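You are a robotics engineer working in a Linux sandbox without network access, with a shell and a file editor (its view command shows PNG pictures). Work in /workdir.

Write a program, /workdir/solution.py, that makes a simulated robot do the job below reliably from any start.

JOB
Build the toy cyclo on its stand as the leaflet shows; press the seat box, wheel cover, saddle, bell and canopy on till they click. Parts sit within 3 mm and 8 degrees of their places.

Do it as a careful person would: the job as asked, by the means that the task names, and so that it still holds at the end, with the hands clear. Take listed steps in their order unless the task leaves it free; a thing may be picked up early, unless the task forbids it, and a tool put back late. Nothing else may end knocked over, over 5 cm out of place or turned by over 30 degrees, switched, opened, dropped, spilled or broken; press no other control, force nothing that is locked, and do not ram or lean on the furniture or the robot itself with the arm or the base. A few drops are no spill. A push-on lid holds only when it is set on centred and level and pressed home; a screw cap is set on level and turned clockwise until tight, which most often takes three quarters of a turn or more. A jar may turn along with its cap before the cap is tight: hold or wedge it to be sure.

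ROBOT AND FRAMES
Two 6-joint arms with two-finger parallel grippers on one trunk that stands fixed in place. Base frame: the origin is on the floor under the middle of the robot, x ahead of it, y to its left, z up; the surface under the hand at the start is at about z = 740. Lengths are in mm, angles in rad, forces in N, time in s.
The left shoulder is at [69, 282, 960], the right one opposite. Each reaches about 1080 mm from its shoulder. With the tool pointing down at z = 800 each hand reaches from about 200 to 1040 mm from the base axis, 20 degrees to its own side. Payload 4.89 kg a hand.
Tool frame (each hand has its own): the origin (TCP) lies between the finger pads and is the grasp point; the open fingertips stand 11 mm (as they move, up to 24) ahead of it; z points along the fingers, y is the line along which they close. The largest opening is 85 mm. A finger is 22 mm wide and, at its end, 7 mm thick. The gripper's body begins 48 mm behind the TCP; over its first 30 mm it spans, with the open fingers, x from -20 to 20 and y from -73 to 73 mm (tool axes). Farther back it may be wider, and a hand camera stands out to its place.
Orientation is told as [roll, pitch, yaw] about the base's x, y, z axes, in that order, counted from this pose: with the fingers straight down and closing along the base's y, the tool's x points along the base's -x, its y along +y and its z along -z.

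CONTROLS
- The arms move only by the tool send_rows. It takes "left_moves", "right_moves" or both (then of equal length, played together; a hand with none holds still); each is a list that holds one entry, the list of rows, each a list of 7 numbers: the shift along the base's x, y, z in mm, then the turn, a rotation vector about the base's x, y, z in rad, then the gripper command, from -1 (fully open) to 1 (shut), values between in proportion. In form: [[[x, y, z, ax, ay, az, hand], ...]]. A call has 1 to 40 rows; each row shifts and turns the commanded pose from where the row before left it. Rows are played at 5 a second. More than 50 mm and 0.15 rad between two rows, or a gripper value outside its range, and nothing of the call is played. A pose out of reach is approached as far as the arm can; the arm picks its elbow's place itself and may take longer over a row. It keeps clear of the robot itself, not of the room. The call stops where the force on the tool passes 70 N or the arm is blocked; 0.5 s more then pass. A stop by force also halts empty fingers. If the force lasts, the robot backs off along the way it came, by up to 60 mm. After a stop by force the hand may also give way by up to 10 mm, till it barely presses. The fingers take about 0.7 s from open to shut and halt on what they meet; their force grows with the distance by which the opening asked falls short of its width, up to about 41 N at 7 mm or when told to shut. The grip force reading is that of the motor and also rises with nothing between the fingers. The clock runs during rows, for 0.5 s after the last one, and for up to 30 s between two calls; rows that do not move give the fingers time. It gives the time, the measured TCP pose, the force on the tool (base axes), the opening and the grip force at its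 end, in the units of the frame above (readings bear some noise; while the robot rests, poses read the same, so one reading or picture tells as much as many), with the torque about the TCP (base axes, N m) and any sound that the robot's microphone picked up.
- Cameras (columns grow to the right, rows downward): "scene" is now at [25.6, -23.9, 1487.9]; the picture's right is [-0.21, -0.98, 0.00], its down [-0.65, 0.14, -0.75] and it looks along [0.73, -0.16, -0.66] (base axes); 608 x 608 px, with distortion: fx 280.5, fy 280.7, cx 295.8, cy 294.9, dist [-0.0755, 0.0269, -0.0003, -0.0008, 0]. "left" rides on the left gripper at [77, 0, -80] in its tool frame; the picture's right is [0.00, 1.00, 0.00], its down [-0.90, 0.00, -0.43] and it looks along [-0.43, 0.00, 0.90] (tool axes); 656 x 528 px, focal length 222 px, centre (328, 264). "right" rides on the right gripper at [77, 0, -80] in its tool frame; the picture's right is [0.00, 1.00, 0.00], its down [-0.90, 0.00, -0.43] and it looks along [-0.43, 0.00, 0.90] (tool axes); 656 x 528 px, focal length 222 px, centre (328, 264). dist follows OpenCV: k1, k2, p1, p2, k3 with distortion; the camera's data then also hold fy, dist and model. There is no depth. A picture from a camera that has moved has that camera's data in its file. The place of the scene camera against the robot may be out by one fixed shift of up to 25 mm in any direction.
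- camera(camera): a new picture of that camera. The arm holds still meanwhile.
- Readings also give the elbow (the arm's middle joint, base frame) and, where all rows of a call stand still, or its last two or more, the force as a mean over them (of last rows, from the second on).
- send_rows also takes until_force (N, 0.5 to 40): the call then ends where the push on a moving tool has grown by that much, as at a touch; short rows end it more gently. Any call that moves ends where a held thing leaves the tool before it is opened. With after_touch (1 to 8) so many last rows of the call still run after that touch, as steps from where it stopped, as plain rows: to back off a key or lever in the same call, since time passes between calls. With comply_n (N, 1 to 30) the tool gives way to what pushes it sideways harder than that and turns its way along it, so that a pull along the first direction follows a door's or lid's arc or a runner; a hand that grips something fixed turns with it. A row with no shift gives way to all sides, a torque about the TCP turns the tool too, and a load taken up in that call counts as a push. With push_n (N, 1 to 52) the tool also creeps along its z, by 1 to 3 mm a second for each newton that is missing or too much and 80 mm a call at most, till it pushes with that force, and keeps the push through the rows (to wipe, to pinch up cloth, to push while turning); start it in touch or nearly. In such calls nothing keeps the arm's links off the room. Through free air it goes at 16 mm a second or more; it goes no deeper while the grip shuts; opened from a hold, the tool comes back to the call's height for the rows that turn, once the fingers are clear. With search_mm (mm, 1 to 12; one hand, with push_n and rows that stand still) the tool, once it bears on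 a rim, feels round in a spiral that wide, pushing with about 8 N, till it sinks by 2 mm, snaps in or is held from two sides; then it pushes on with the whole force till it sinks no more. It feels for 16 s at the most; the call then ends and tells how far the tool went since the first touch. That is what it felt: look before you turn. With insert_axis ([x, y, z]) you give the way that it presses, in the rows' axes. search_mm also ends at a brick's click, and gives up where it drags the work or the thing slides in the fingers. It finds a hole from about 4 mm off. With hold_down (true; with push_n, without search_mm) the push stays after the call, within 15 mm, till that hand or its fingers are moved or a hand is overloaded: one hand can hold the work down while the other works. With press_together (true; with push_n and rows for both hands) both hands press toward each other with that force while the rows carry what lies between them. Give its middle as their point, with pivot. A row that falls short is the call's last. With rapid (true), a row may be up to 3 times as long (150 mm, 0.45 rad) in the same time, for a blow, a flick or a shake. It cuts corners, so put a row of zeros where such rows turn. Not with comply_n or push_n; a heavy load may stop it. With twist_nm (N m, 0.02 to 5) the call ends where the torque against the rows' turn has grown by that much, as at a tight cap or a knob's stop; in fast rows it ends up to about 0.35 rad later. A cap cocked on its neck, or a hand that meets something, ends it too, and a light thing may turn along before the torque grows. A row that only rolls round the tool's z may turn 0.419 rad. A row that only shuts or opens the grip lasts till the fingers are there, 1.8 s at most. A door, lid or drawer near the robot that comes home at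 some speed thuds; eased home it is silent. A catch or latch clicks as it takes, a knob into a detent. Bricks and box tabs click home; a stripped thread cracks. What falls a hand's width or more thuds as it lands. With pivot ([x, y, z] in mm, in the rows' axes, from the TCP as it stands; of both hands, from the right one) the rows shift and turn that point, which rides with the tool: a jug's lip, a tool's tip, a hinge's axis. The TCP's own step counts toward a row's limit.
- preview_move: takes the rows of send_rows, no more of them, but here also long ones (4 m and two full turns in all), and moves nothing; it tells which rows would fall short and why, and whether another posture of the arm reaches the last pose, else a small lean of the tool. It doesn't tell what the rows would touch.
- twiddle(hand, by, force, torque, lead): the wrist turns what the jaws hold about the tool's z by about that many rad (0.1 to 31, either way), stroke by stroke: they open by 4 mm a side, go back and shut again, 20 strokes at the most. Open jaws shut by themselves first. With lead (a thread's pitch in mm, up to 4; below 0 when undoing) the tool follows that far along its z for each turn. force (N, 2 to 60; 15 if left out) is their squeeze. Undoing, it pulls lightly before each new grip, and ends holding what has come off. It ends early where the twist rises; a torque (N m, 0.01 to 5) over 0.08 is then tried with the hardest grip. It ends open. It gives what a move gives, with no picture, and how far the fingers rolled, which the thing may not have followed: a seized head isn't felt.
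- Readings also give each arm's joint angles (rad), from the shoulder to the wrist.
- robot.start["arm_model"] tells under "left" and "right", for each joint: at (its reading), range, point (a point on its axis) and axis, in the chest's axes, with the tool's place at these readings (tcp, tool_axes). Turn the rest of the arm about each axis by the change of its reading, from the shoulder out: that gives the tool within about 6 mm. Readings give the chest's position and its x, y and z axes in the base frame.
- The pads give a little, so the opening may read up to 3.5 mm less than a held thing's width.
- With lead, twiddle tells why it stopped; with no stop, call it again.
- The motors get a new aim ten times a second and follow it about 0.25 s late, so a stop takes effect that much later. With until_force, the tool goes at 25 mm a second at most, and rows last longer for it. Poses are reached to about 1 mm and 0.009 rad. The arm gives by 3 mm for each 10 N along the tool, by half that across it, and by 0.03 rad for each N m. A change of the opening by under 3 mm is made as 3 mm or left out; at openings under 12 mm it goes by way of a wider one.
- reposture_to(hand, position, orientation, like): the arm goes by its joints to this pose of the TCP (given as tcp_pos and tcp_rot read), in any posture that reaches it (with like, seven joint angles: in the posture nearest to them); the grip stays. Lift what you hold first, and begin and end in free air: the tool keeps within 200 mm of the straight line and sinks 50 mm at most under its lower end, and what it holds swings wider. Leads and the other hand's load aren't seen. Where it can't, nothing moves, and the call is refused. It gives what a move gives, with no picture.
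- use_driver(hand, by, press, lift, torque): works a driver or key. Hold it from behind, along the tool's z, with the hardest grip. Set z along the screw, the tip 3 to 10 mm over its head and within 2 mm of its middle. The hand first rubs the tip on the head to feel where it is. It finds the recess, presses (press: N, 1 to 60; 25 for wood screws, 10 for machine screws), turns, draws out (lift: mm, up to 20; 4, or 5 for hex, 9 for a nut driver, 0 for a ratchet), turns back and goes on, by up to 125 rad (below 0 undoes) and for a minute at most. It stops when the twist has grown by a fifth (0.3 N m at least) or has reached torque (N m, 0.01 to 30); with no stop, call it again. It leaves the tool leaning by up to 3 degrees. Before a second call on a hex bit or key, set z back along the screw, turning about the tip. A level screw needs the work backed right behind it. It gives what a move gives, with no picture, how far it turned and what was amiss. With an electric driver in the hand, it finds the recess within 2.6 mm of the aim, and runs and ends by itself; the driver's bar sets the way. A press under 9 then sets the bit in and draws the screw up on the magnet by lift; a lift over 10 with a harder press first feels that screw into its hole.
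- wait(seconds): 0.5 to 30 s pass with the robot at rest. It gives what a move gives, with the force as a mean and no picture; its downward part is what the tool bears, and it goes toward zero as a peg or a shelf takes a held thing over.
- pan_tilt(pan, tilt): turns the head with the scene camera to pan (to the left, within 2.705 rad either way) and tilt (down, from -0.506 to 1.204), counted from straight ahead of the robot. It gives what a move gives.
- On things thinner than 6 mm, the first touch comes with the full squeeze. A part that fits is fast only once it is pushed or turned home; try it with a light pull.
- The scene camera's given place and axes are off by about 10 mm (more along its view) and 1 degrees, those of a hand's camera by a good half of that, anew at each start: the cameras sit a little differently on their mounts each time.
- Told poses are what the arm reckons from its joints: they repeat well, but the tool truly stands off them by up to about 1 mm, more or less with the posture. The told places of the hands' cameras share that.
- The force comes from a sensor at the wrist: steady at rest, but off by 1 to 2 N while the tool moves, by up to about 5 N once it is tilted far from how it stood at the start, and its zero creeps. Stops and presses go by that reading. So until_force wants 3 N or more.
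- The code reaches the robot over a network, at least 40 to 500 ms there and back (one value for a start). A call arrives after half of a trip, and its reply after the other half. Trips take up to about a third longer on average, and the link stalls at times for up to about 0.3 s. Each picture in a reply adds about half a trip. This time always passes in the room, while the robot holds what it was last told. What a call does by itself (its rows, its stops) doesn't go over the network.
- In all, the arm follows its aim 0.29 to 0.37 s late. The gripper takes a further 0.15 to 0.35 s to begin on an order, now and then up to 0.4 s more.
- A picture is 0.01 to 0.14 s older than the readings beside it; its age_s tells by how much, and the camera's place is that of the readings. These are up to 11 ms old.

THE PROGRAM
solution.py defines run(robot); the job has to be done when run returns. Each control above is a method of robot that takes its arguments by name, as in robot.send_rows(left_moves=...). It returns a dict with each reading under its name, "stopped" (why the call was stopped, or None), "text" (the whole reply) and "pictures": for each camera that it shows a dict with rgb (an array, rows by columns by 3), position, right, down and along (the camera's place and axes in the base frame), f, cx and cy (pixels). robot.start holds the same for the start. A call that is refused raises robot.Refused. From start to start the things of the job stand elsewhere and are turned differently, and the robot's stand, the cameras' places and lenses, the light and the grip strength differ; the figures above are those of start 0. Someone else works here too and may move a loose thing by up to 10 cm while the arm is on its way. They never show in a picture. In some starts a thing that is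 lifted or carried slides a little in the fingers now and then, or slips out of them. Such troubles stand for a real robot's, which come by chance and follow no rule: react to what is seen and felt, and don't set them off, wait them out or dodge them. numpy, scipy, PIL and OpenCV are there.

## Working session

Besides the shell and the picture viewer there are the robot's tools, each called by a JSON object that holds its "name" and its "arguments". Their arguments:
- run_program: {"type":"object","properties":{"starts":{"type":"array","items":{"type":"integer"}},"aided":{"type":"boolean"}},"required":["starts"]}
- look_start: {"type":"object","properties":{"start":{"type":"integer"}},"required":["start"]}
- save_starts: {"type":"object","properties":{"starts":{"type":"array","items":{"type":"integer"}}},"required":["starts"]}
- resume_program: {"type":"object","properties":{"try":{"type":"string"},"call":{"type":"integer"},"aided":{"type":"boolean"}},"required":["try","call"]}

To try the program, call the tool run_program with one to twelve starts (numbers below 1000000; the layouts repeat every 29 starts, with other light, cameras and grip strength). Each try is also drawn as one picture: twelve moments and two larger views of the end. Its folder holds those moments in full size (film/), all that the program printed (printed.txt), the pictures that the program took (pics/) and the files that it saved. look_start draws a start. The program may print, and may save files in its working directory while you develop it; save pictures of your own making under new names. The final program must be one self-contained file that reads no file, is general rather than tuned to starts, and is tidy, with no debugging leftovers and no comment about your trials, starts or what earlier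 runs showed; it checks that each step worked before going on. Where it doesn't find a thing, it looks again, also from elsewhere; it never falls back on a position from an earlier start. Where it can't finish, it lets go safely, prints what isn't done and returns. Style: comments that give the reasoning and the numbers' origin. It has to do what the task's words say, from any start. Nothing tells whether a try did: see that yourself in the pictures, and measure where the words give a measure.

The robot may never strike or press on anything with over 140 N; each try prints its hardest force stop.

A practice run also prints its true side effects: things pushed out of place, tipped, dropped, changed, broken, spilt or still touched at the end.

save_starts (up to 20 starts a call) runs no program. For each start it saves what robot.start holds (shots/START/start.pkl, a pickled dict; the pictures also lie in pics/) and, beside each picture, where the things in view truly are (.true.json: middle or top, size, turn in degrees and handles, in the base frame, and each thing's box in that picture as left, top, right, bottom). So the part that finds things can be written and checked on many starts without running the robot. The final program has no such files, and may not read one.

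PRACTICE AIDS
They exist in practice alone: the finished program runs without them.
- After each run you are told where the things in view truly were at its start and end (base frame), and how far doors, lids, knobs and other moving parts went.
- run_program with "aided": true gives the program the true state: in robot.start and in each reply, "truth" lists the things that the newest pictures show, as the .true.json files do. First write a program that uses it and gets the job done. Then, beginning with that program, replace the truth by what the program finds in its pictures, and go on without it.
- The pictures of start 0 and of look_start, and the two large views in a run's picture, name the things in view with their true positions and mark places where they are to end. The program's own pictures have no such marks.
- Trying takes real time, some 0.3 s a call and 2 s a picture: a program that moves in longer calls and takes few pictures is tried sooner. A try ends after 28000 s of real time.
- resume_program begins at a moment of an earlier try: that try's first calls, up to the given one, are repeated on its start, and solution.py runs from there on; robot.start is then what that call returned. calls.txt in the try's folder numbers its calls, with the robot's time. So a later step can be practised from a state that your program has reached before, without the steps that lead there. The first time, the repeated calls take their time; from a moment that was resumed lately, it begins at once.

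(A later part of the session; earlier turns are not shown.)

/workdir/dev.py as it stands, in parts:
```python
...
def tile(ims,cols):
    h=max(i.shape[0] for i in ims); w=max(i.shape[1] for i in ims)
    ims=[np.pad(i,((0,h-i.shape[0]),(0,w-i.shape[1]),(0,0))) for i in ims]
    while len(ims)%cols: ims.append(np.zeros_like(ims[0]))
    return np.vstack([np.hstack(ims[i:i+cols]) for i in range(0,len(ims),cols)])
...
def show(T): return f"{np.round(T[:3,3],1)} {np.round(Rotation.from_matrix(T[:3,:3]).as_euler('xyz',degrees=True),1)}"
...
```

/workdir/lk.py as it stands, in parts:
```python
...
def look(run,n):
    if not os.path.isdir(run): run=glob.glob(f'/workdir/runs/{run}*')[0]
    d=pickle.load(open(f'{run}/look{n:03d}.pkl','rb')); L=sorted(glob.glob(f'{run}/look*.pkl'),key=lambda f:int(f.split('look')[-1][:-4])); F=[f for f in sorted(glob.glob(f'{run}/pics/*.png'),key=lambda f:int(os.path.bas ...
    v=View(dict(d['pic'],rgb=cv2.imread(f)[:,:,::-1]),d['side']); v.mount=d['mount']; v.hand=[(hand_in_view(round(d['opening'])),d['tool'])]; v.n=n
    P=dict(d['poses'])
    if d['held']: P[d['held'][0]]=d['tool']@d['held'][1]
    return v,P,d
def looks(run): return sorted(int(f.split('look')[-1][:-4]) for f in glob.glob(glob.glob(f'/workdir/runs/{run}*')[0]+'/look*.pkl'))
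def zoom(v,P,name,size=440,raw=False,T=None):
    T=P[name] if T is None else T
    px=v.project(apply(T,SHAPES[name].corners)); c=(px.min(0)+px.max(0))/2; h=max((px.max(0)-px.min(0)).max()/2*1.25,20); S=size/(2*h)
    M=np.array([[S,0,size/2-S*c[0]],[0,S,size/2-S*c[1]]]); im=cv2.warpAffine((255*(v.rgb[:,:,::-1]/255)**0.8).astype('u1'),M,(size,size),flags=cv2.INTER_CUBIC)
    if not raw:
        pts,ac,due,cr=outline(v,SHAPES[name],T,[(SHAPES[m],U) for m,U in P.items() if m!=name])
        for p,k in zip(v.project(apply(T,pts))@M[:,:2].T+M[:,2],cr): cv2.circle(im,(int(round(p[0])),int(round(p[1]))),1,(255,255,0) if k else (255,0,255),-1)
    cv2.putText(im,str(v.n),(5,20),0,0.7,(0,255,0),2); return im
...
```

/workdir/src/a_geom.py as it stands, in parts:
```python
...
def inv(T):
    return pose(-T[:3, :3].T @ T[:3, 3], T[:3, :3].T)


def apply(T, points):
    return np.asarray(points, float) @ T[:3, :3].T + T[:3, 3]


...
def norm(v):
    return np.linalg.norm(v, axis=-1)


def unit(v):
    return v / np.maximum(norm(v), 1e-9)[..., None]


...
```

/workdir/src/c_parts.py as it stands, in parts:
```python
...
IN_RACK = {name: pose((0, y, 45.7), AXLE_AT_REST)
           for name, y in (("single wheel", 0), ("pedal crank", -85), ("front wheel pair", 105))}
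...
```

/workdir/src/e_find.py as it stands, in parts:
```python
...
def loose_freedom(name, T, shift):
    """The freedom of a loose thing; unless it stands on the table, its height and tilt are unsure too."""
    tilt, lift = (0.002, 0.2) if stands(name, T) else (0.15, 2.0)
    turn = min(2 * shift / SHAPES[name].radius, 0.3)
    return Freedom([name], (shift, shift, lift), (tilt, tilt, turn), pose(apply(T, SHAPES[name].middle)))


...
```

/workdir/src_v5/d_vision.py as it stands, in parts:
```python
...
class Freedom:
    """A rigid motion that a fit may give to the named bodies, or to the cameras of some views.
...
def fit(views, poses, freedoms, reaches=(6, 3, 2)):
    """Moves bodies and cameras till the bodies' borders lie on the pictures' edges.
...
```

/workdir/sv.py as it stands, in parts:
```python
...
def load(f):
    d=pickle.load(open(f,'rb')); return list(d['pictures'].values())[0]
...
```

```bash
cd /workdir && for s in 59 67 68; do echo == $s; cut -c1-230 runs/020_start$s/printed.txt | grep -v FINAL | head -42; done; cat lk.py
```

```text
== 59
   mounts ['[ 3.2  3.6 -4.7] [0.3 0.3 0.2]', '[ 3.   8.2 -1.8] [-0.   0.   0.1]'] stand [720.4 121.8 740. ] [  0.    0.  -89.9]
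   [67] seat front wheel pair [-0.51  0.86 -1.28] [ 1.09 -0.05 -0.46] sup 0.69/250
   [82] grip [0.35 0.14 0.34] [-0.2  0.1  0.1] shift [ 1.12  0.09 -0.18] sup 0.42/0 0.43/1 0.41/0 0.40/-0 0.40/-2 of 112
   [102] grip [-0.54 -0.28 -0.1 ] [ 0.57 -0.29  0.53] shift [-0.29 -0.54 -0.22] sup 0.43/2 0.44/2 0.47/4 0.30/-3 0.27/-4 of 47
   HEARD 133 snap 12
   HEARD 169 snap 30
[192] saddle: right via [555.  -52.2 740. ] [  0.   0. -90.] w=43.2 open 63/63 tilt 46/45 cost 7.2 at [ 577. -196.] (1.6s)
   HEARD 235 snap 22
   HEARD 300 snap 8
   [326] find canopy (1 views, 1, 0s) area 0.95 edges 0.98/341 [911.3 205.7 740. ] [-0.  -0.  87.1] mid [911. 206. 750.] {'centre': [911.0, 199.0, 749.0], 'yaw': -93.0, 'tilt': 0}
canopy: the canopy isn't where it was
   [333] find canopy (3 views, 1, 1s) area 0.76 edges 0.84/808 [911.4 199.1 739.9] [ -0.   -0.  -92.9] mid [911. 199. 749.] {'centre': [911.0, 199.0, 749.0], 'yaw': -93.0, 'tilt': 0}
   [337] find canopy (1 views, 1, 0s) area 0.92 edges 0.97/343 [910.9 205.6 740. ] [-0. -0. 87.] mid [911. 206. 750.] {'centre': [911.0, 199.0, 749.0], 'yaw': -93.0, 'tilt': 0}
canopy: the canopy isn't where it was
   [344] find canopy (3 views, 1, 1s) area 0.75 edges 0.84/807 [911.2 199.3 739.8] [ -0.   -0.  -92.8] mid [911. 199. 749.] {'centre': [911.0, 199.0, 749.0], 'yaw': -93.0, 'tilt': 0}
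   [348] find canopy (1 views, 1, 0s) area 0.90 edges 0.96/344 [910.8 205.6 739.9] [-0.  -0.  87.1] mid [911. 206. 749.] {'centre': [911.0, 199.0, 749.0], 'yaw': -93.0, 'tilt': 0}
canopy: the canopy isn't where it was
   [355] find canopy (3 views, 1, 1s) area 0.79 edges 0.84/808 [911.4 199.1 739.8] [ -0.   -0.  -92.9] mid [911. 199. 749.] {'centre': [911.0, 199.0, 749.0], 'yaw': -93.0, 'tilt': 0}
   HEARD 375 snap, pop 22
   HEARD 376 snap 30
   [381] seat canopy [-6.24  0.04 -2.89] [ 0.3  -5.14  0.1 ] sup 0.96/461
   [384] seat canopy [-6.46 -0.13 -2.55] [ 0.18 -3.5   0.04] sup 0.95/433
   [394] seat canopy [-6.44 -0.62 -2.86] [-0.04 -4.19  0.04] sup 0.96/428
   [397] seat canopy [-6.25 -0.61 -2.98] [ 0.32 -4.86  0.02] sup 0.97/435
   [407] seat canopy [-6.55 -0.64 -2.76] [-0.12 -4.12  0.02] sup 0.96/427
   [410] seat canopy [-6.08 -0.78 -3.24] [ 0.28 -5.16  0.09] sup 0.97/434
   [420] seat canopy [-6.51 -0.13 -2.64] [-0.3  -4.55  0.04] sup 0.97/434
   [423] seat canopy [-6.47 -0.19 -2.36] [ 0.19 -4.2   0.05] sup 0.96/434
   [433] seat canopy [-6.48 -0.49 -2.79] [ 0.77 -4.7   0.06] sup 0.97/426
   [436] seat canopy [-6.24 -0.66 -2.78] [-0.14 -4.6   0.06] sup 0.96/433
   [446] seat canopy [-6.61  0.08 -2.44] [ 0.36 -4.34  0.07] sup 0.96/431
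   [449] seat canopy [-6.29 -0.17 -2.54] [ 0.24 -4.97  0.1 ] sup 0.97/430
   [459] seat canopy [-6.42 -0.5  -2.82] [ 0.25 -4.52  0.02] sup 0.96/429
   [462] seat canopy [-6.33 -0.59 -2.62] [ 0.02 -5.2   0.08] sup 0.96/434
   [472] seat canopy [-6.47 -0.37 -2.86] [ 0.64 -4.67  0.1 ] sup 0.97/426
   [475] seat canopy [-6.46 -0.6  -2.38] [ 0.   -4.76  0.04] sup 0.96/433
   [485] seat canopy [-6.49 -0.13 -2.93] [-0.02 -4.53  0.05] sup 0.97/430
   [488] seat canopy [-6.48 -0.1  -2.78] [ 0.25 -4.76  0.11] sup 0.96/436
   [498] seat canopy [-6.65 -0.34 -2.36] [ 0.14 -4.26  0.14] sup 0.96/433
gave up on the canopy
Not done: canopy.
calls 499 sim 1112s real 1213s off: ['backrest [-0.4  3.8  0.5] tilt 4', 'canopy [-0.4  7.2 -2.5] tilt 4']
== 67
   mounts ['[-5.3  3.2  5.8] [ 0.  -0.6 -0.2]', '[-6.8  0.8 -2.4] [ 0.   0.3 -0. ]'] stand [669.6 -28.  740.1] [ -0.  -0. -90.]
   [40] SLID [-0.02 -0.21  5.15] [ 0.17 -1.18 -0.  ] shift [-0.1  -0.04 -0.08] sup 0.28/-74 0.86/249 0.86/249 0.09/-161 0.64/158 of 393
   [59] SLID [-0.11 -0.28  7.8 ] [-0.02 -0.06 -0.06] shift [ 0.31 -0.44 -0.15] sup 0.21/-79 0.71/107 0.71/107 0.72/100 0.31/-45 of 339
   [106] seat single wheel [ 0.97 -0.65  1.17] [-0.14  0.15 -0.4 ] sup 0.74/138
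   [123] touch 4 N at [0.17 0.02 6.84]
   [124] touch 6 N at [0.07 0.02 6.34]
   [131] touch 4 N at [-0.15  0.32  6.25]
   HEARD 140 snap 8
   HEARD 174 snap 30
   HEARD 176 pop 
wheel cover: the wheel cover isn't fast
   HEARD 191 snap 30
footrest: no grasp reaches the footrest
   [203] find footrest (3 views, 7t, 5s) area 0.75 edges 0.76/205 [ 769.5 -303.3  740. ] [   0.3    0.5 -109.4] mid [ 771. -300.  760.] {'centre': [771.0, -300.0, 760.0], 'yaw': -109.0, 'tilt': 0}
footrest: no grasp reaches the footrest
   [210] find footrest (3 views, 7t, 7s) area 0.78 edges 0.75/206 [ 769.7 -303.3  739.8] [   0.5    0.4 -109.4] mid [ 771. -300.  760.] {'centre': [771.0, -300.0, 760.0], 'yaw': -109.0, 'tilt': 0}
footrest: no grasp reaches the footrest
   [217] find footrest (3 views, 7t, 5s) area 0.78 edges 0.76/207 [ 769.5 -303.4  740.5] [   0.3    0.6 -109.1] mid [ 771. -300.  761.] {'centre': [771.0, -300.0, 760.0], 'yaw': -109.0, 'tilt': 0}
   [229] SLID [-3.74 -0.32  5.84] [ 0.13  7.62 -0.03] shift [ 0.9  -0.61  0.13] sup 0.60/5 0.68/14 0.16/-49 0.17/-64 0.76/23 of 93
   [232] SLID [ 3.65 -0.1  -2.71] [ 0.02 -2.13  0.08] shift [ 1.13 -0.55 -0.08] sup 0.75/12 0.84/51 0.45/-18 0.04/-17 0.28/-39 of 98
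   [234] SLID [-0.17  0.21 -1.57] [-0.11 -7.72 -0.07] shift [ 0.81 -0.61  0.1 ] sup 0.60/38 0.72/54 0.31/-34 0.15/-16 0.09/-21 of 133
[241] saddle: right via [482.2 -66.4 749.9] [85.2  0.   0. ] w=37.8 open 58/58 tilt 10/5 cost 1.5 at [ 810. -584.] (2.1s)
[257] saddle: right via [480.  -47.8 740. ] [ 0.  0. 90.] w=43.2 open 63/63 tilt 40/45 cost 5.7 at [482. -66.] (2.2s)
   [260] find saddle (1 views, 6t, 1s) area 0.91 edges 0.81/128 [481.6 -67.6 752.8] [89.7 -9.2 -0.5] mid [ 479. -101.  753.] {'centre': [479.0, -101.0, 753.0], 'yaw': -1.0, 'tilt': 90}
saddle: the saddle lies otherwise than planned
[260] saddle: right via [480.  -47.8 740. ] [ 0.  0. 90.] w=43.2 open 63/63 tilt 45/45 cost 6.8 at [482. -68.] (2.3s)
   [287] SLID [-0.31  0.33 -1.12] [-0.3   1.57 -0.02] shift [ 0.82 -0.39 -0.18] sup 0.74/32 0.84/38 0.15/-14 0.33/4 0.55/21 of 59
   HEARD 303 snap 22
   [316] SLID [-0.89 -0.33 -0.49] [0.1  0.17 0.11] shift [ 1.08 -0.53  0.25] sup 0.80/-7 0.89/-2 0.36/-15 0.45/-9 0.36/-15 of 10
   [321] touch 4 N at [-0.52  0.04  0.72]
   HEARD 368 snap 8
   [388] seat backrest [-0.28  0.26  0.12] [ 0.07  0.48 -0.23] sup 0.42/93
   HEARD 409 snap, pop 30
   HEARD 410 snap 2
   [414] seat canopy [-4.38 -0.31 -1.39] [-0.29 -1.78  0.09] sup 0.95/458
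   [417] seat canopy [-4.09 -0.31 -2.04] [-0.04 -2.98  0.05] sup 0.96/437
   [427] seat canopy [-2.76 -0.6  -1.35] [-0.52 -2.47  0.39] sup 0.95/435
   [430] seat canopy [-2.79 -0.5  -1.44] [ 0.07 -2.36  0.53] sup 0.95/436
   [440] seat canopy [-0.73 -0.46 -0.69] [-0.14 -0.78  0.1 ] sup 0.96/532
   [443] seat canopy [-0.43 -0.23 -0.71] [-0.58 -0.06  0.48] sup 0.95/336
The cyclo is built.
calls 446 sim 1205s real 1364s off: ['front wheel pair [ 1.4 -1.   0.4] tilt 45', 'pedal crank [ 1.4 -1.   0.4] tilt 15', 'single wheel [ 1.4 -1.   0.4] tilt 15']
== 68
   mounts ['[ 1.5 -0.6  3.1] [-0.2  0.1 -0.2]', '[ 1.2 -0.8 -2.2] [-0.3  0.5  0.3]'] stand [719.7  72.2 740.1] [ -0.    0.1 -90. ]
   [107] seat single wheel [-0.58  0.32  0.7 ] [ 1.62 -0.06 -0.87] sup 0.32/84
   HEARD 135 snap 22
   HEARD 169 snap 22
saddle: no grasp reaches the saddle
   [198] find saddle (3 views, 6t, 3s) area 0.91 edges 0.68/267 [ 631.2 -234.4  752.4] [  89.8  -11.  -173.4] mid [ 629. -201.  752.] {'centre': [630.0, -201.0, 753.0], 'yaw': -173.0, 'tilt': 90}
saddle: no grasp reaches the saddle
   [205] find saddle (3 views, 6t, 4s) area 0.91 edges 0.66/269 [ 631.3 -234.6  752.5] [  89.9   -8.9 -173.3] mid [ 629. -201.  752.] {'centre': [630.0, -201.0, 753.0], 'yaw': -173.0, 'tilt': 90}
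saddle: no grasp reaches the saddle
   [212] find saddle (3 views, 6t, 5s) area 0.89 edges 0.69/275 [ 631.4 -234.4  752.3] [  89.9   -6.8 -173.1] mid [ 630. -201.  752.] {'centre': [630.0, -201.0, 753.0], 'yaw': -173.0, 'tilt': 90}
saddle: no grasp reaches the saddle
   [219] find saddle (3 views, 6t, 4s) area 0.89 edges 0.67/270 [ 631.4 -234.6  752.5] [  89.9   -9.1 -173.3] mid [ 630. -201.  752.] {'centre': [630.0, -201.0, 753.0], 'yaw': -173.0, 'tilt': 90}
saddle: no grasp reaches the saddle
   [226] find saddle (3 views, 6t, 6s) area 0.84 edges 0.66/274 [ 631.2 -234.5  752.8] [  89.8   -8.  -173.4] mid [ 629. -201.  753.] {'centre': [630.0, -201.0, 753.0], 'yaw': -173.0, 'tilt': 90}
saddle: no grasp reaches the saddle
   [233] find saddle (3 views, 6t, 5s) area 0.90 edges 0.68/269 [ 631.3 -234.4  752.4] [  89.7  -10.  -173.3] mid [ 630. -201.  752.] {'centre': [630.0, -201.0, 753.0], 'yaw': -173.0, 'tilt': 90}
saddle: no grasp reaches the saddle
   [240] find saddle (3 views, 6t, 6s) area 0.89 edges 0.67/269 [ 631.1 -234.6  752.9] [  89.9   -9.  -173.5] mid [ 629. -201.  753.] {'centre': [630.0, -201.0, 753.0], 'yaw': -173.0, 'tilt': 90}
saddle: no grasp reaches the saddle
   [247] find saddle (3 views, 6t, 5s) area 0.87 edges 0.67/270 [ 631.2 -234.5  752.6] [  89.9   -8.8 -173.2] mid [ 629. -201.  752.] {'centre': [630.0, -201.0, 753.0], 'yaw': -173.0, 'tilt': 90}
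gave up on the saddle
Not done: saddle, seat pad, handlebar, bell, backrest, canopy.
calls 248 sim 631s real 718s off: ['single wheel [ 1.2 -1.1  0.6] tilt 15', 'footrest [ 1.3 -1.  -0.3] tilt 0', 'saddle [ -89.7 -130.2  -80.7] tilt 90', 'seat pad [177.3  39.  -88.5] tilt 0', 'handlebar [   6.3 -292.   -60.7] tilt
# lk.py run n1 n2 ... : overlay of the model on saved looks (env S scale, C crop or P part, N columns, RAW)
from dev import *
def look(run,n):
    if not os.path.isdir(run): run=glob.glob(f'/workdir/runs/{run}*')[0]
    d=pickle.load(open(f'{run}/look{n:03d}.pkl','rb')); L=sorted(glob.glob(f'{run}/look*.pkl'),key=lambda f:int(f.split('look')[-1][:-4])); F=[f for f in sorted(glob.glob(f'{run}/pics/*.png'),key=lambda f:int(os.path.basename(f).split('_')[0])) if '/000_' not in f and 'scene' not in f]; f=F[len(F)-len(L)+L.index(f'{run}/look{n:03d}.pkl')]
    v=View(dict(d['pic'],rgb=cv2.imread(f)[:,:,::-1]),d['side']); v.mount=d['mount']; v.hand=[(hand_in_view(round(d['opening'])),d['tool'])]; v.n=n
    P=dict(d['poses'])
    if d['held']: P[d['held'][0]]=d['tool']@d['held'][1]
    return v,P,d
def looks(run): return sorted(int(f.split('look')[-1][:-4]) for f in glob.glob(glob.glob(f'/workdir/runs/{run}*')[0]+'/look*.pkl'))
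def zoom(v,P,name,size=440,raw=False,T=None):
    T=P[name] if T is None else T
    px=v.project(apply(T,SHAPES[name].corners)); c=(px.min(0)+px.max(0))/2; h=max((px.max(0)-px.min(0)).max()/2*1.25,20); S=size/(2*h)
    M=np.array([[S,0,size/2-S*c[0]],[0,S,size/2-S*c[1]]]); im=cv2.warpAffine((255*(v.rgb[:,:,::-1]/255)**0.8).astype('u1'),M,(size,size),flags=cv2.INTER_CUBIC)
    if not raw:
        pts,ac,due,cr=outline(v,SHAPES[name],T,[(SHAPES[m],U) for m,U in P.items() if m!=name])
        for p,k in zip(v.project(apply(T,pts))@M[:,:2].T+M[:,2],cr): cv2.circle(im,(int(round(p[0])),int(round(p[1]))),1,(255,255,0) if k else (255,0,255),-1)
    cv2.putText(im,str(v.n),(5,20),0,0.7,(0,255,0),2); return im
if __name__=='__main__':
    ims=[]; S=float(os.environ.get('S',1)); crop=eval(os.environ.get('C','(0,0,656,450)'))
    for n in map(int,sys.argv[2:]):
        v,P,d=look(sys.argv[1],n)
        if os.environ.get('P'):
            name=os.environ['P']; T=P.get(name); 
            if T is None: T=last
            last=T; ims.append(zoom(v,P,name,raw=bool(os.environ.get('RAW')),T=T)); continue
        im=overlay(v,P if not os.environ.get('RAW') else {},S,crop).copy(); cv2.putText(im,str(n),(5,20),0,0.7,(0,255,0),2); ims.append(im)
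    cv2.imwrite('v/a.png',tile(ims,int(os.environ.get('N',3))))
```

```bash
cd /workdir && cat > t24.py <<'E'
from lk import *
ims=[]
for run,ns,part in (('020_start60',(211,214,216,284),'footrest'),('020_start67',(229,232,234),'footrest'),('020_start60',(369,),'seat pad')):
    L=looks(run)
    for n in ns:
        n=min(L,key=lambda m:abs(m-n)); v,P,d=look(run,n); ims.append(zoom(v,P,part,size=400)); print(run,n,d['held'] and show(P[part]),d['truth'].get(part))
cv2.imwrite('v/a.png',tile(ims,4))
E
rm -f v/a.png; python3 t24.py
```

```text
020_start60 211 [569.9 189.6 853.8] [  0.3   0.3 -90.1] {'name': 'footrest', 'centre': [570.0, 194.0, 871.0], 'size': [40.0, 54.0, 40.0], 'yaw': -90.0, 'tilt': 3, 'foot_top_z': [850.0, 892.0]}
020_start60 214 [570.5 188.9 812.7] [  0.   -0.1 -89.7] {'name': 'footrest', 'centre': [570.0, 193.0, 830.0], 'size': [40.0, 54.0, 40.0], 'yaw': -90.0, 'tilt': 7, 'foot_top_z': [808.0, 853.0]}
020_start60 216 [570.4 189.7 813.3] [  0.3   0.1 -90.2] {'name': 'footrest', 'centre': [570.0, 193.0, 832.0], 'size': [40.0, 54.0, 40.0], 'yaw': -90.0, 'tilt': 3, 'foot_top_z': [810.0, 853.0]}
020_start60 284 [569.8 188.9 814.2] [  0.3  -0.1 -89.9] {'name': 'footrest', 'centre': [570.0, 193.0, 834.0], 'size': [40.0, 54.0, 40.0], 'yaw': -90.0, 'tilt': 1, 'foot_top_z': [813.0, 854.0]}
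020_start67 229 [669.4 -10.6 853.4] [  0.2   0.3 -90.1] {'name': 'footrest', 'centre': [670.0, -6.0, 871.0], 'size': [40.0, 54.0, 40.0], 'yaw': -90.0, 'tilt': 2, 'foot_top_z': [851.0, 892.0]}
020_start67 232 [670.3 -11.9 815.6] [ -0.5  -0.  -90.1] {'name': 'footrest', 'centre': [670.0, -12.0, 839.0], 'size': [40.0, 54.0, 40.0], 'yaw': -90.0, 'tilt': 11, 'foot_top_z': [815.0, 863.0]}
020_start67 234 [670.5 -12.1 816.6] [  0.   -0.1 -89.8] {'name': 'footrest', 'centre': [670.0, -8.0, 838.0], 'size': [40.0, 54.0, 40.0], 'yaw': -90.0, 'tilt': 9, 'foot_top_z': [815.0, 861.0]}
020_start60 369 [570.4 138.1 862.5] [-0.2 -0.3 89.6] {'name': 'seat pad', 'centre': [570.0, 138.0, 871.0], 'size': [50.0, 50.0, 17.0], 'yaw': -90.0, 'tilt': 0, 'foot_top_z': [863.0, 880.0]}
```

View /workdir/v/a.png

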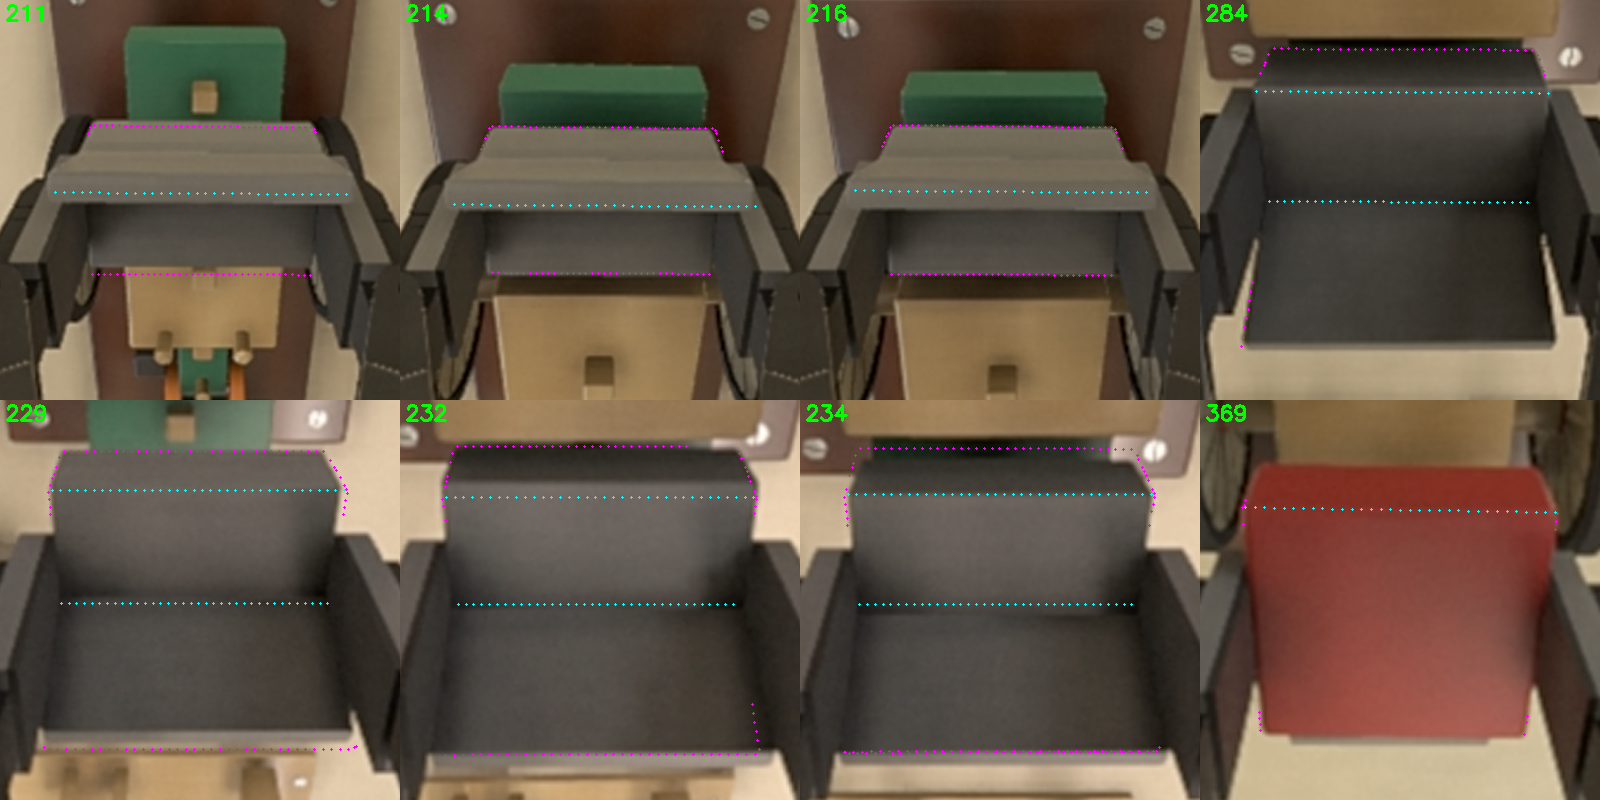

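```bash
cd /workdir && cat > t25.py <<'E'
from dev import *
for r in sorted(glob.glob('runs/015_*')+glob.glob('runs/020_*')):
    fs=sorted(glob.glob(r+'/look*.pkl'),key=lambda f:int(f.split('look')[-1][:-4])); prev=None; seq=[]
    def flush():
        if seq:
            out=[];last=None
            for n,name,c,tt,et,ec in seq:
                if last is None or norm(c-last[0])>1.6 or abs((tt-et)-last[1])>1.6 and name not in IN_RACK: out.append(f"[{n}] d{(c-seq[0][2]).round(1)} tilt {tt}/{et:.0f}")
                last=c,tt-et
            if len(out)>1: print(r[5:],seq[0][1],' '.join(out[1:]))
    for f in fs:
        d=pickle.load(open(f,'rb')); n=int(f.split('look')[-1][:-4])
        if not d['held']:
            flush(); seq=[]; prev=d; continue
        name=d['held'][0]; t=d['truth'].get({'frame':'cyclo frame'}.get(name,name))
        if not t: continue
        if not seq and name in prev['poses']:
            t0=prev['truth'][{'frame':'cyclo frame'}.get(name,name)]; g0=inv(prev['tool'])@prev['poses'][name]
            seq.append((n,name,apply(inv(prev['tool']),t0['centre']),t0['tilt'],np.degrees(np.arccos(min(1,prev['poses'][name][2,2]))),0))
        seq.append((n,name,apply(inv(d['tool']),t['centre']),t['tilt'],np.degrees(np.arccos(min(1,(d['tool']@g0)[2,2]))),0))
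E
python3 t25.py | cut -c1-260
```

```text
015_start32 front wheel pair [79] d[ 0.1 -0.8  3.8] tilt 31/1
015_start32 pedal crank [98] d[-0.2 -0.8  1.4] tilt 1/1
015_start32 single wheel [119] d[0.7 1.3 1.6] tilt 1/1
015_start32 seat box [141] d[1.5 1.2 1. ] tilt 0/1
015_start32 saddle [229] d[-0.8  1.7  1.5] tilt 1/0
015_start32 bell [314] d[ 8.1 -0.1  4.7] tilt 2/0
015_start36 front wheel pair [59] d[0.6 0.3 1.8] tilt 30/0
015_start36 single wheel [100] d[-1.7 -0.1  2.4] tilt 0/1
015_start36 seat box [121] d[-1.1  0.6 -2.2] tilt 1/1
015_start36 saddle [204] d[ 0.6 -0.1  2.2] tilt 86/85
015_start36 saddle [223] d[-0.9 -0.4  1.4] tilt 2/1
015_start36 seat pad [269] d[ 0.6  0.8 -1.3] tilt 0/0
015_start36 backrest [333] d[-2.   0.5 16.3] tilt 2/0 [338] d[-2.2 -0.1 23.2] tilt 1/2 [340] d[-1.9  0.2 23.1] tilt 2/1 [345] d[-2.1  0.7 23.5] tilt 1/2
015_start40 frame [41] d[-0.7 -0.   1.7] tilt 1/0
015_start40 front wheel pair [62] d[ 1.4  0.8 -1.7] tilt 30/0
015_start40 bell [306] d[-0.2  1.3 -1. ] tilt 0/0
015_start40 canopy [354] d[ 1.1 -0.6 -1.2] tilt 0/0
015_start40 canopy [375] d[ -5.6  -0.6 -71.9] tilt 3/3
015_start51 frame [46] d[ 0.8  0.6 -2.6] tilt 1/0
015_start51 front wheel pair [66] d[-1.  -0.1  6.7] tilt 32/0
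015_start51 single wheel [105] d[2.3 0.8 2.5] tilt 3/0
015_start51 seat box [143] d[-0.8 -0.2  3. ] tilt 0/0
015_start51 wheel cover [170] d[-0.4  0.5  7.1] tilt 1/0
015_start51 handlebar [308] d[-0.4 -0.3  4.7] tilt 0/0
015_start51 canopy [372] d[-1.4 -0.4 -1.7] tilt 0/0
015_start51 canopy [396] d[-0.4 -2.1  0.4] tilt 0/0
020_start59 seat box [119] d[ 0.3 -2.9 -0. ] tilt 1/0
020_start59 wheel cover [147] d[-1.8 -1.2 -0.3] tilt 1/1
020_start59 footrest [184] d[-1.4 -1.4  0.1] tilt 0/0
020_start59 saddle [205] d[-2.4 -0.8  1.5] tilt 2/0
020_start59 backrest [314] d[-1.6 -1.9  0.5] tilt 0/0
020_start59 canopy [388] d[ -5.4  -1.3 -72.8] tilt 4/4
020_start59 canopy [401] d[ -5.4  -0.4 -73.8] tilt 4/5
020_start59 canopy [414] d[ -6.   -0.9 -74.4] tilt 4/5
020_start59 canopy [427] d[ -7.7   0.1 -73.9] tilt 4/4
020_start59 canopy [440] d[ -5.8  -0.1 -74.6] tilt 4/5
020_start59 canopy [453] d[ -6.9  -1.3 -74.2] tilt 4/5
020_start59 canopy [466] d[ -6.5   0.9 -72.7] tilt 4/5
020_start59 canopy [479] d[ -6.    0.8 -74. ] tilt 4/5
020_start59 canopy [492] d[ -7.   -1.6 -73. ] tilt 4/4
020_start60 pedal crank [97] d[-0.  -0.2  4.7] tilt 1/0
020_start60 wheel cover [175] d[ 1.6 -0.1 -2.5] tilt 0/0
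020_start60 footrest [211] d[1.4 0.9 2.9] tilt 3/1 [245] d[1.5 1.  1.8] tilt 5/0
020_start60 footrest [281] d[-5.4  0.3 -0.7] tilt 0/0 [290] d[-5.8  0.1  1.1] tilt 5/3
020_start60 saddle [341] d[ 2.2 -0.5 -0.2] tilt 0/0
020_start60 handlebar [393] d[ 1.4 -0.4 -1.5] tilt 1/1
020_start60 backrest [451] d[ 1.7 -0.4 -1. ] tilt 0/0
020_start62 front wheel pair [60] d[1.1 0.4 2.4] tilt 30/1
020_start62 pedal crank [79] d[-1.8  0.8  0.3] tilt 1/1
020_start62 single wheel [99] d[-1.5 -1.5 -0.2] tilt 1/0
020_start62 wheel cover [145] d[-0.1  0.4  6.2] tilt 1/0
020_start62 footrest [184] d[ 0.9 -0.6  0.8] tilt 2/0
020_start62 saddle [206] d[ 0.2 -0.5 -3.4] tilt 2/0
020_start62 saddle [222] d[-0.9 -1.1 -0.8] tilt 0/1
020_start62 seat pad [249] d[-0.1 -1.2  4.3] tilt 0/0
020_start64 single wheel [353] d[1.1 1.8 1. ] tilt 15/0
020_start64 wheel cover [447] d[ 0.4 -0.7  1.9] tilt 0/1
020_start64 single wheel [464] d[-1.6  0.1  2.9] tilt 14/1
020_start67 frame [40] d[-0.4  0.5  5.5] tilt 1/0 [43] d[-0.4  0.3  4.9] tilt 0/1
020_start67 front wheel pair [59] d[ 0.3 -0.   8.3] tilt 30/0
020_start67 pedal crank [80] d[1.1 0.4 2.5] tilt 1/1
020_start67 footrest [229] d[-1.2 -0.3  5.8] tilt 2/1 [232] d[-0.6  0.6  5.3] tilt 11/8 [236] d[-0.3  0.3  6. ] tilt 2/2
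020_start67 saddle [272] d[-1.2 -0.5 -0.6] tilt 1/0
020_start67 canopy [421] d[ -3.9  -0.1 -72.1] tilt 3/3
020_start67 canopy [434] d[ -2.1   1.3 -70.4] tilt 2/3
020_start68 front wheel pair [60] d[ 1.4 -0.5 -0.7] tilt 30/0
020_start68 single wheel [99] d[0.3 0.6 1.6] tilt 0/0
020_start68 seat box [119] d[0.3 0.7 1.7] tilt 0/0
```

```bash
cd /workdir && cat t8.py; echo ----; cat t15.py; echo ---; cat t6.py | head -30
```

```text
# offline planning on survey data
from dev import *
class R: pass
res=pickle.load(open('fit8.pkl','rb'))
for s in map(int,sys.argv[1:]):
    r=R(); r.start=pickle.load(open('shots/3/start.pkl','rb')); j=Job(r)
    if not os.path.exists(f'poses{s}.pkl'):
        views,te=survey(s)
        for v,m in zip(views,res[s][1]): v.mount=m
        C=j.canvases(views)
        for n in ("stand",)+SEARCH_ORDER: assert j.recognise(C,n),n
        pickle.dump(j.poses,open(f'poses{s}.pkl','wb'))
    j.poses=pickle.load(open(f'poses{s}.pkl','rb'))
    j.table = ConvexHull(j.room().points[:, :2]).equations
    print(s,end=':')
    for m in PLACES:
        for _ in range(8):
            t=time.time(); e=j.hemmed_in(); n=e or m; h=j.plan(n,bool(e)); tl = lambda s: round(np.degrees(np.arccos(-(s.part @ h.grasp.tool)[2, 2])))
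            if e or not h.final or h.cost>2.5: print(f" {n[:8]} {h.arm.side[0]}{' ASIDE' if e else '' if h.final else ' VIA'} w{h.grasp.width:.0f} t{tl(h.start)}/{tl(h.end)} c{h.cost:.1f} {time.time()-t:.0f}s",end='|',flush=True)
            j.poses[n]=h.end.part
            if h.final: break
        j.placed.append(m)
    print()
----
# offline measure_grip against truth
from lk import *
import dev, types
def fake(run,n):
    v,P,d=look(run,n); j=Job.__new__(Job); j.poses=dict(d['poses']); j.placed=d['built']; name,grip=d['held']
    arm=types.SimpleNamespace(tool=d['tool'],look=lambda:v); l=Load.__new__(Load); l.name,l.arm,l.grip,l.settled=name,arm,grip,grip; j.load=l
    return j,v,d
if __name__=='__main__':
  for run in sys.argv[1:]:
    last=None
    for n in looks(run):
        d=pickle.load(open(glob.glob(f'runs/{run}*')[0]+f'/look{n:03d}.pkl','rb'))
        if not d['held']: last=None; continue
        name=d['held'][0]
        if os.environ.get('P',name)!=name: continue
        if last is None: last=d['held'][1]
        j,v,d=fake(run,n); j.load.grip=j.load.settled=last
        fits=[]; s0=j.sight
        def sight(*a): r=s0(*a); fits.append(r); return r
        j.sight=sight; t=time.time(); j.measure_grip(); m=SHAPES[name].middle
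        tr=np.array(d['truth'][{'frame':'cyclo frame'}.get(name,name)]['centre']); R=d['tool'][:3,:3]
        e0=(apply(d['tool']@last,m)-tr)@R; e=(apply(j.load.pose,m)-tr)@R
        print(f"{run[-2:]} {n:3d} {name:16s} prior err {e0.round(1)!s:20s} err {e.round(1)!s:20s} {'SLID' if j.load.settled is not last else '    '} {'!!' if norm(e)>1.9 else '  '}",' '.join(f"{f[2].share:.2f}/{f[2].evidence:.0f}" for f in fits),f"of {fits[0][2].borders:.0f} {time.time()-t:.1f}s")
---
from dev import *
res=pickle.load(open('fit8.pkl','rb'))
ORDER=["stand","leaflet","loaded rack","frame","wheel cover","seat pad","canopy","handlebar","backrest","seat box","saddle","footrest","bell"]
print({n:len(resting_poses(n)) for n in PLACES}); 
for s in map(int,sys.argv[1:]):
    views,te=survey(s); P,mounts=res[s]; P=dict(P); P.update({n:T for n,T in truth_poses(te).items() if n=='leaflet'}); P['loaded rack']=P['rack']
    for v,m in zip(views,mounts): v.mount=m
    t=time.time(); C=[Canvas(v,{}) for v in views]; print('\n',s,end=''); known={}
    for n in ORDER:
        rests=resting_poses(n); r=find(C,n,known,rests if n=='saddle' else rests[:1])
        if r is None: print(n,'none'); continue
        known[n]=T=r.pose
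        e=offset(n,T,P[n]) if n in P else None
        print(f" {n[:8]} {r.paint_share:.2f}/{r.support.share:.2f}", (f"ERR {e[0]:.1f} {e[1]/DEG:.0f}" if e[0]>1 or e[1]>2*DEG else '') if e else show(T) if n!='stand' else '',end='|')
    print(f'{time.time()-t:.0f}s')
```

```bash
cd /workdir && cat > t24.py <<'E'
from lk import *
ims=[]
for run in ('020_start60','020_start59','020_start62','020_start64','020_start67','020_start68','015_start32','015_start36','015_start40','015_start51'):
    c=[]
    for n in looks(run):
        d=pickle.load(open(glob.glob(f'runs/{run}*')[0]+f'/look{n:03d}.pkl','rb'))
        if 'footrest' not in d['poses'] or d['held']: continue
        cam=np.array(d['pic']['position']); T=d['poses']['footrest']; e=apply(inv(T),cam)-(0,0,20)
        if norm(e)<230 and abs(e[1])>0.5*norm(e) and unit(apply(T,(0,0,20))-cam)@d['pic']['along']>0.7: c.append((norm(e)/abs(unit(e)[1])**2,n))
    for _,n in sorted(c)[:1]:
        v,P,d=look(run,n); T=fit([v],P,[loose_freedom('footrest',P['footrest'],2) if 'footrest' not in d['built'] else Freedom(['footrest'],1,0.01,P['footrest'])],(4,3,2))[0]['footrest']; P['footrest']=T
        ims.append(zoom(v,P,'footrest',size=400)); print(run,n)
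cv2.imwrite('v/a.png',tile(ims[:8],4))
E
rm -f v/a.png; python3 t24.py
```

```text
020_start67 391
015_start32 132
015_start36 387
015_start40 145
015_start51 383
```

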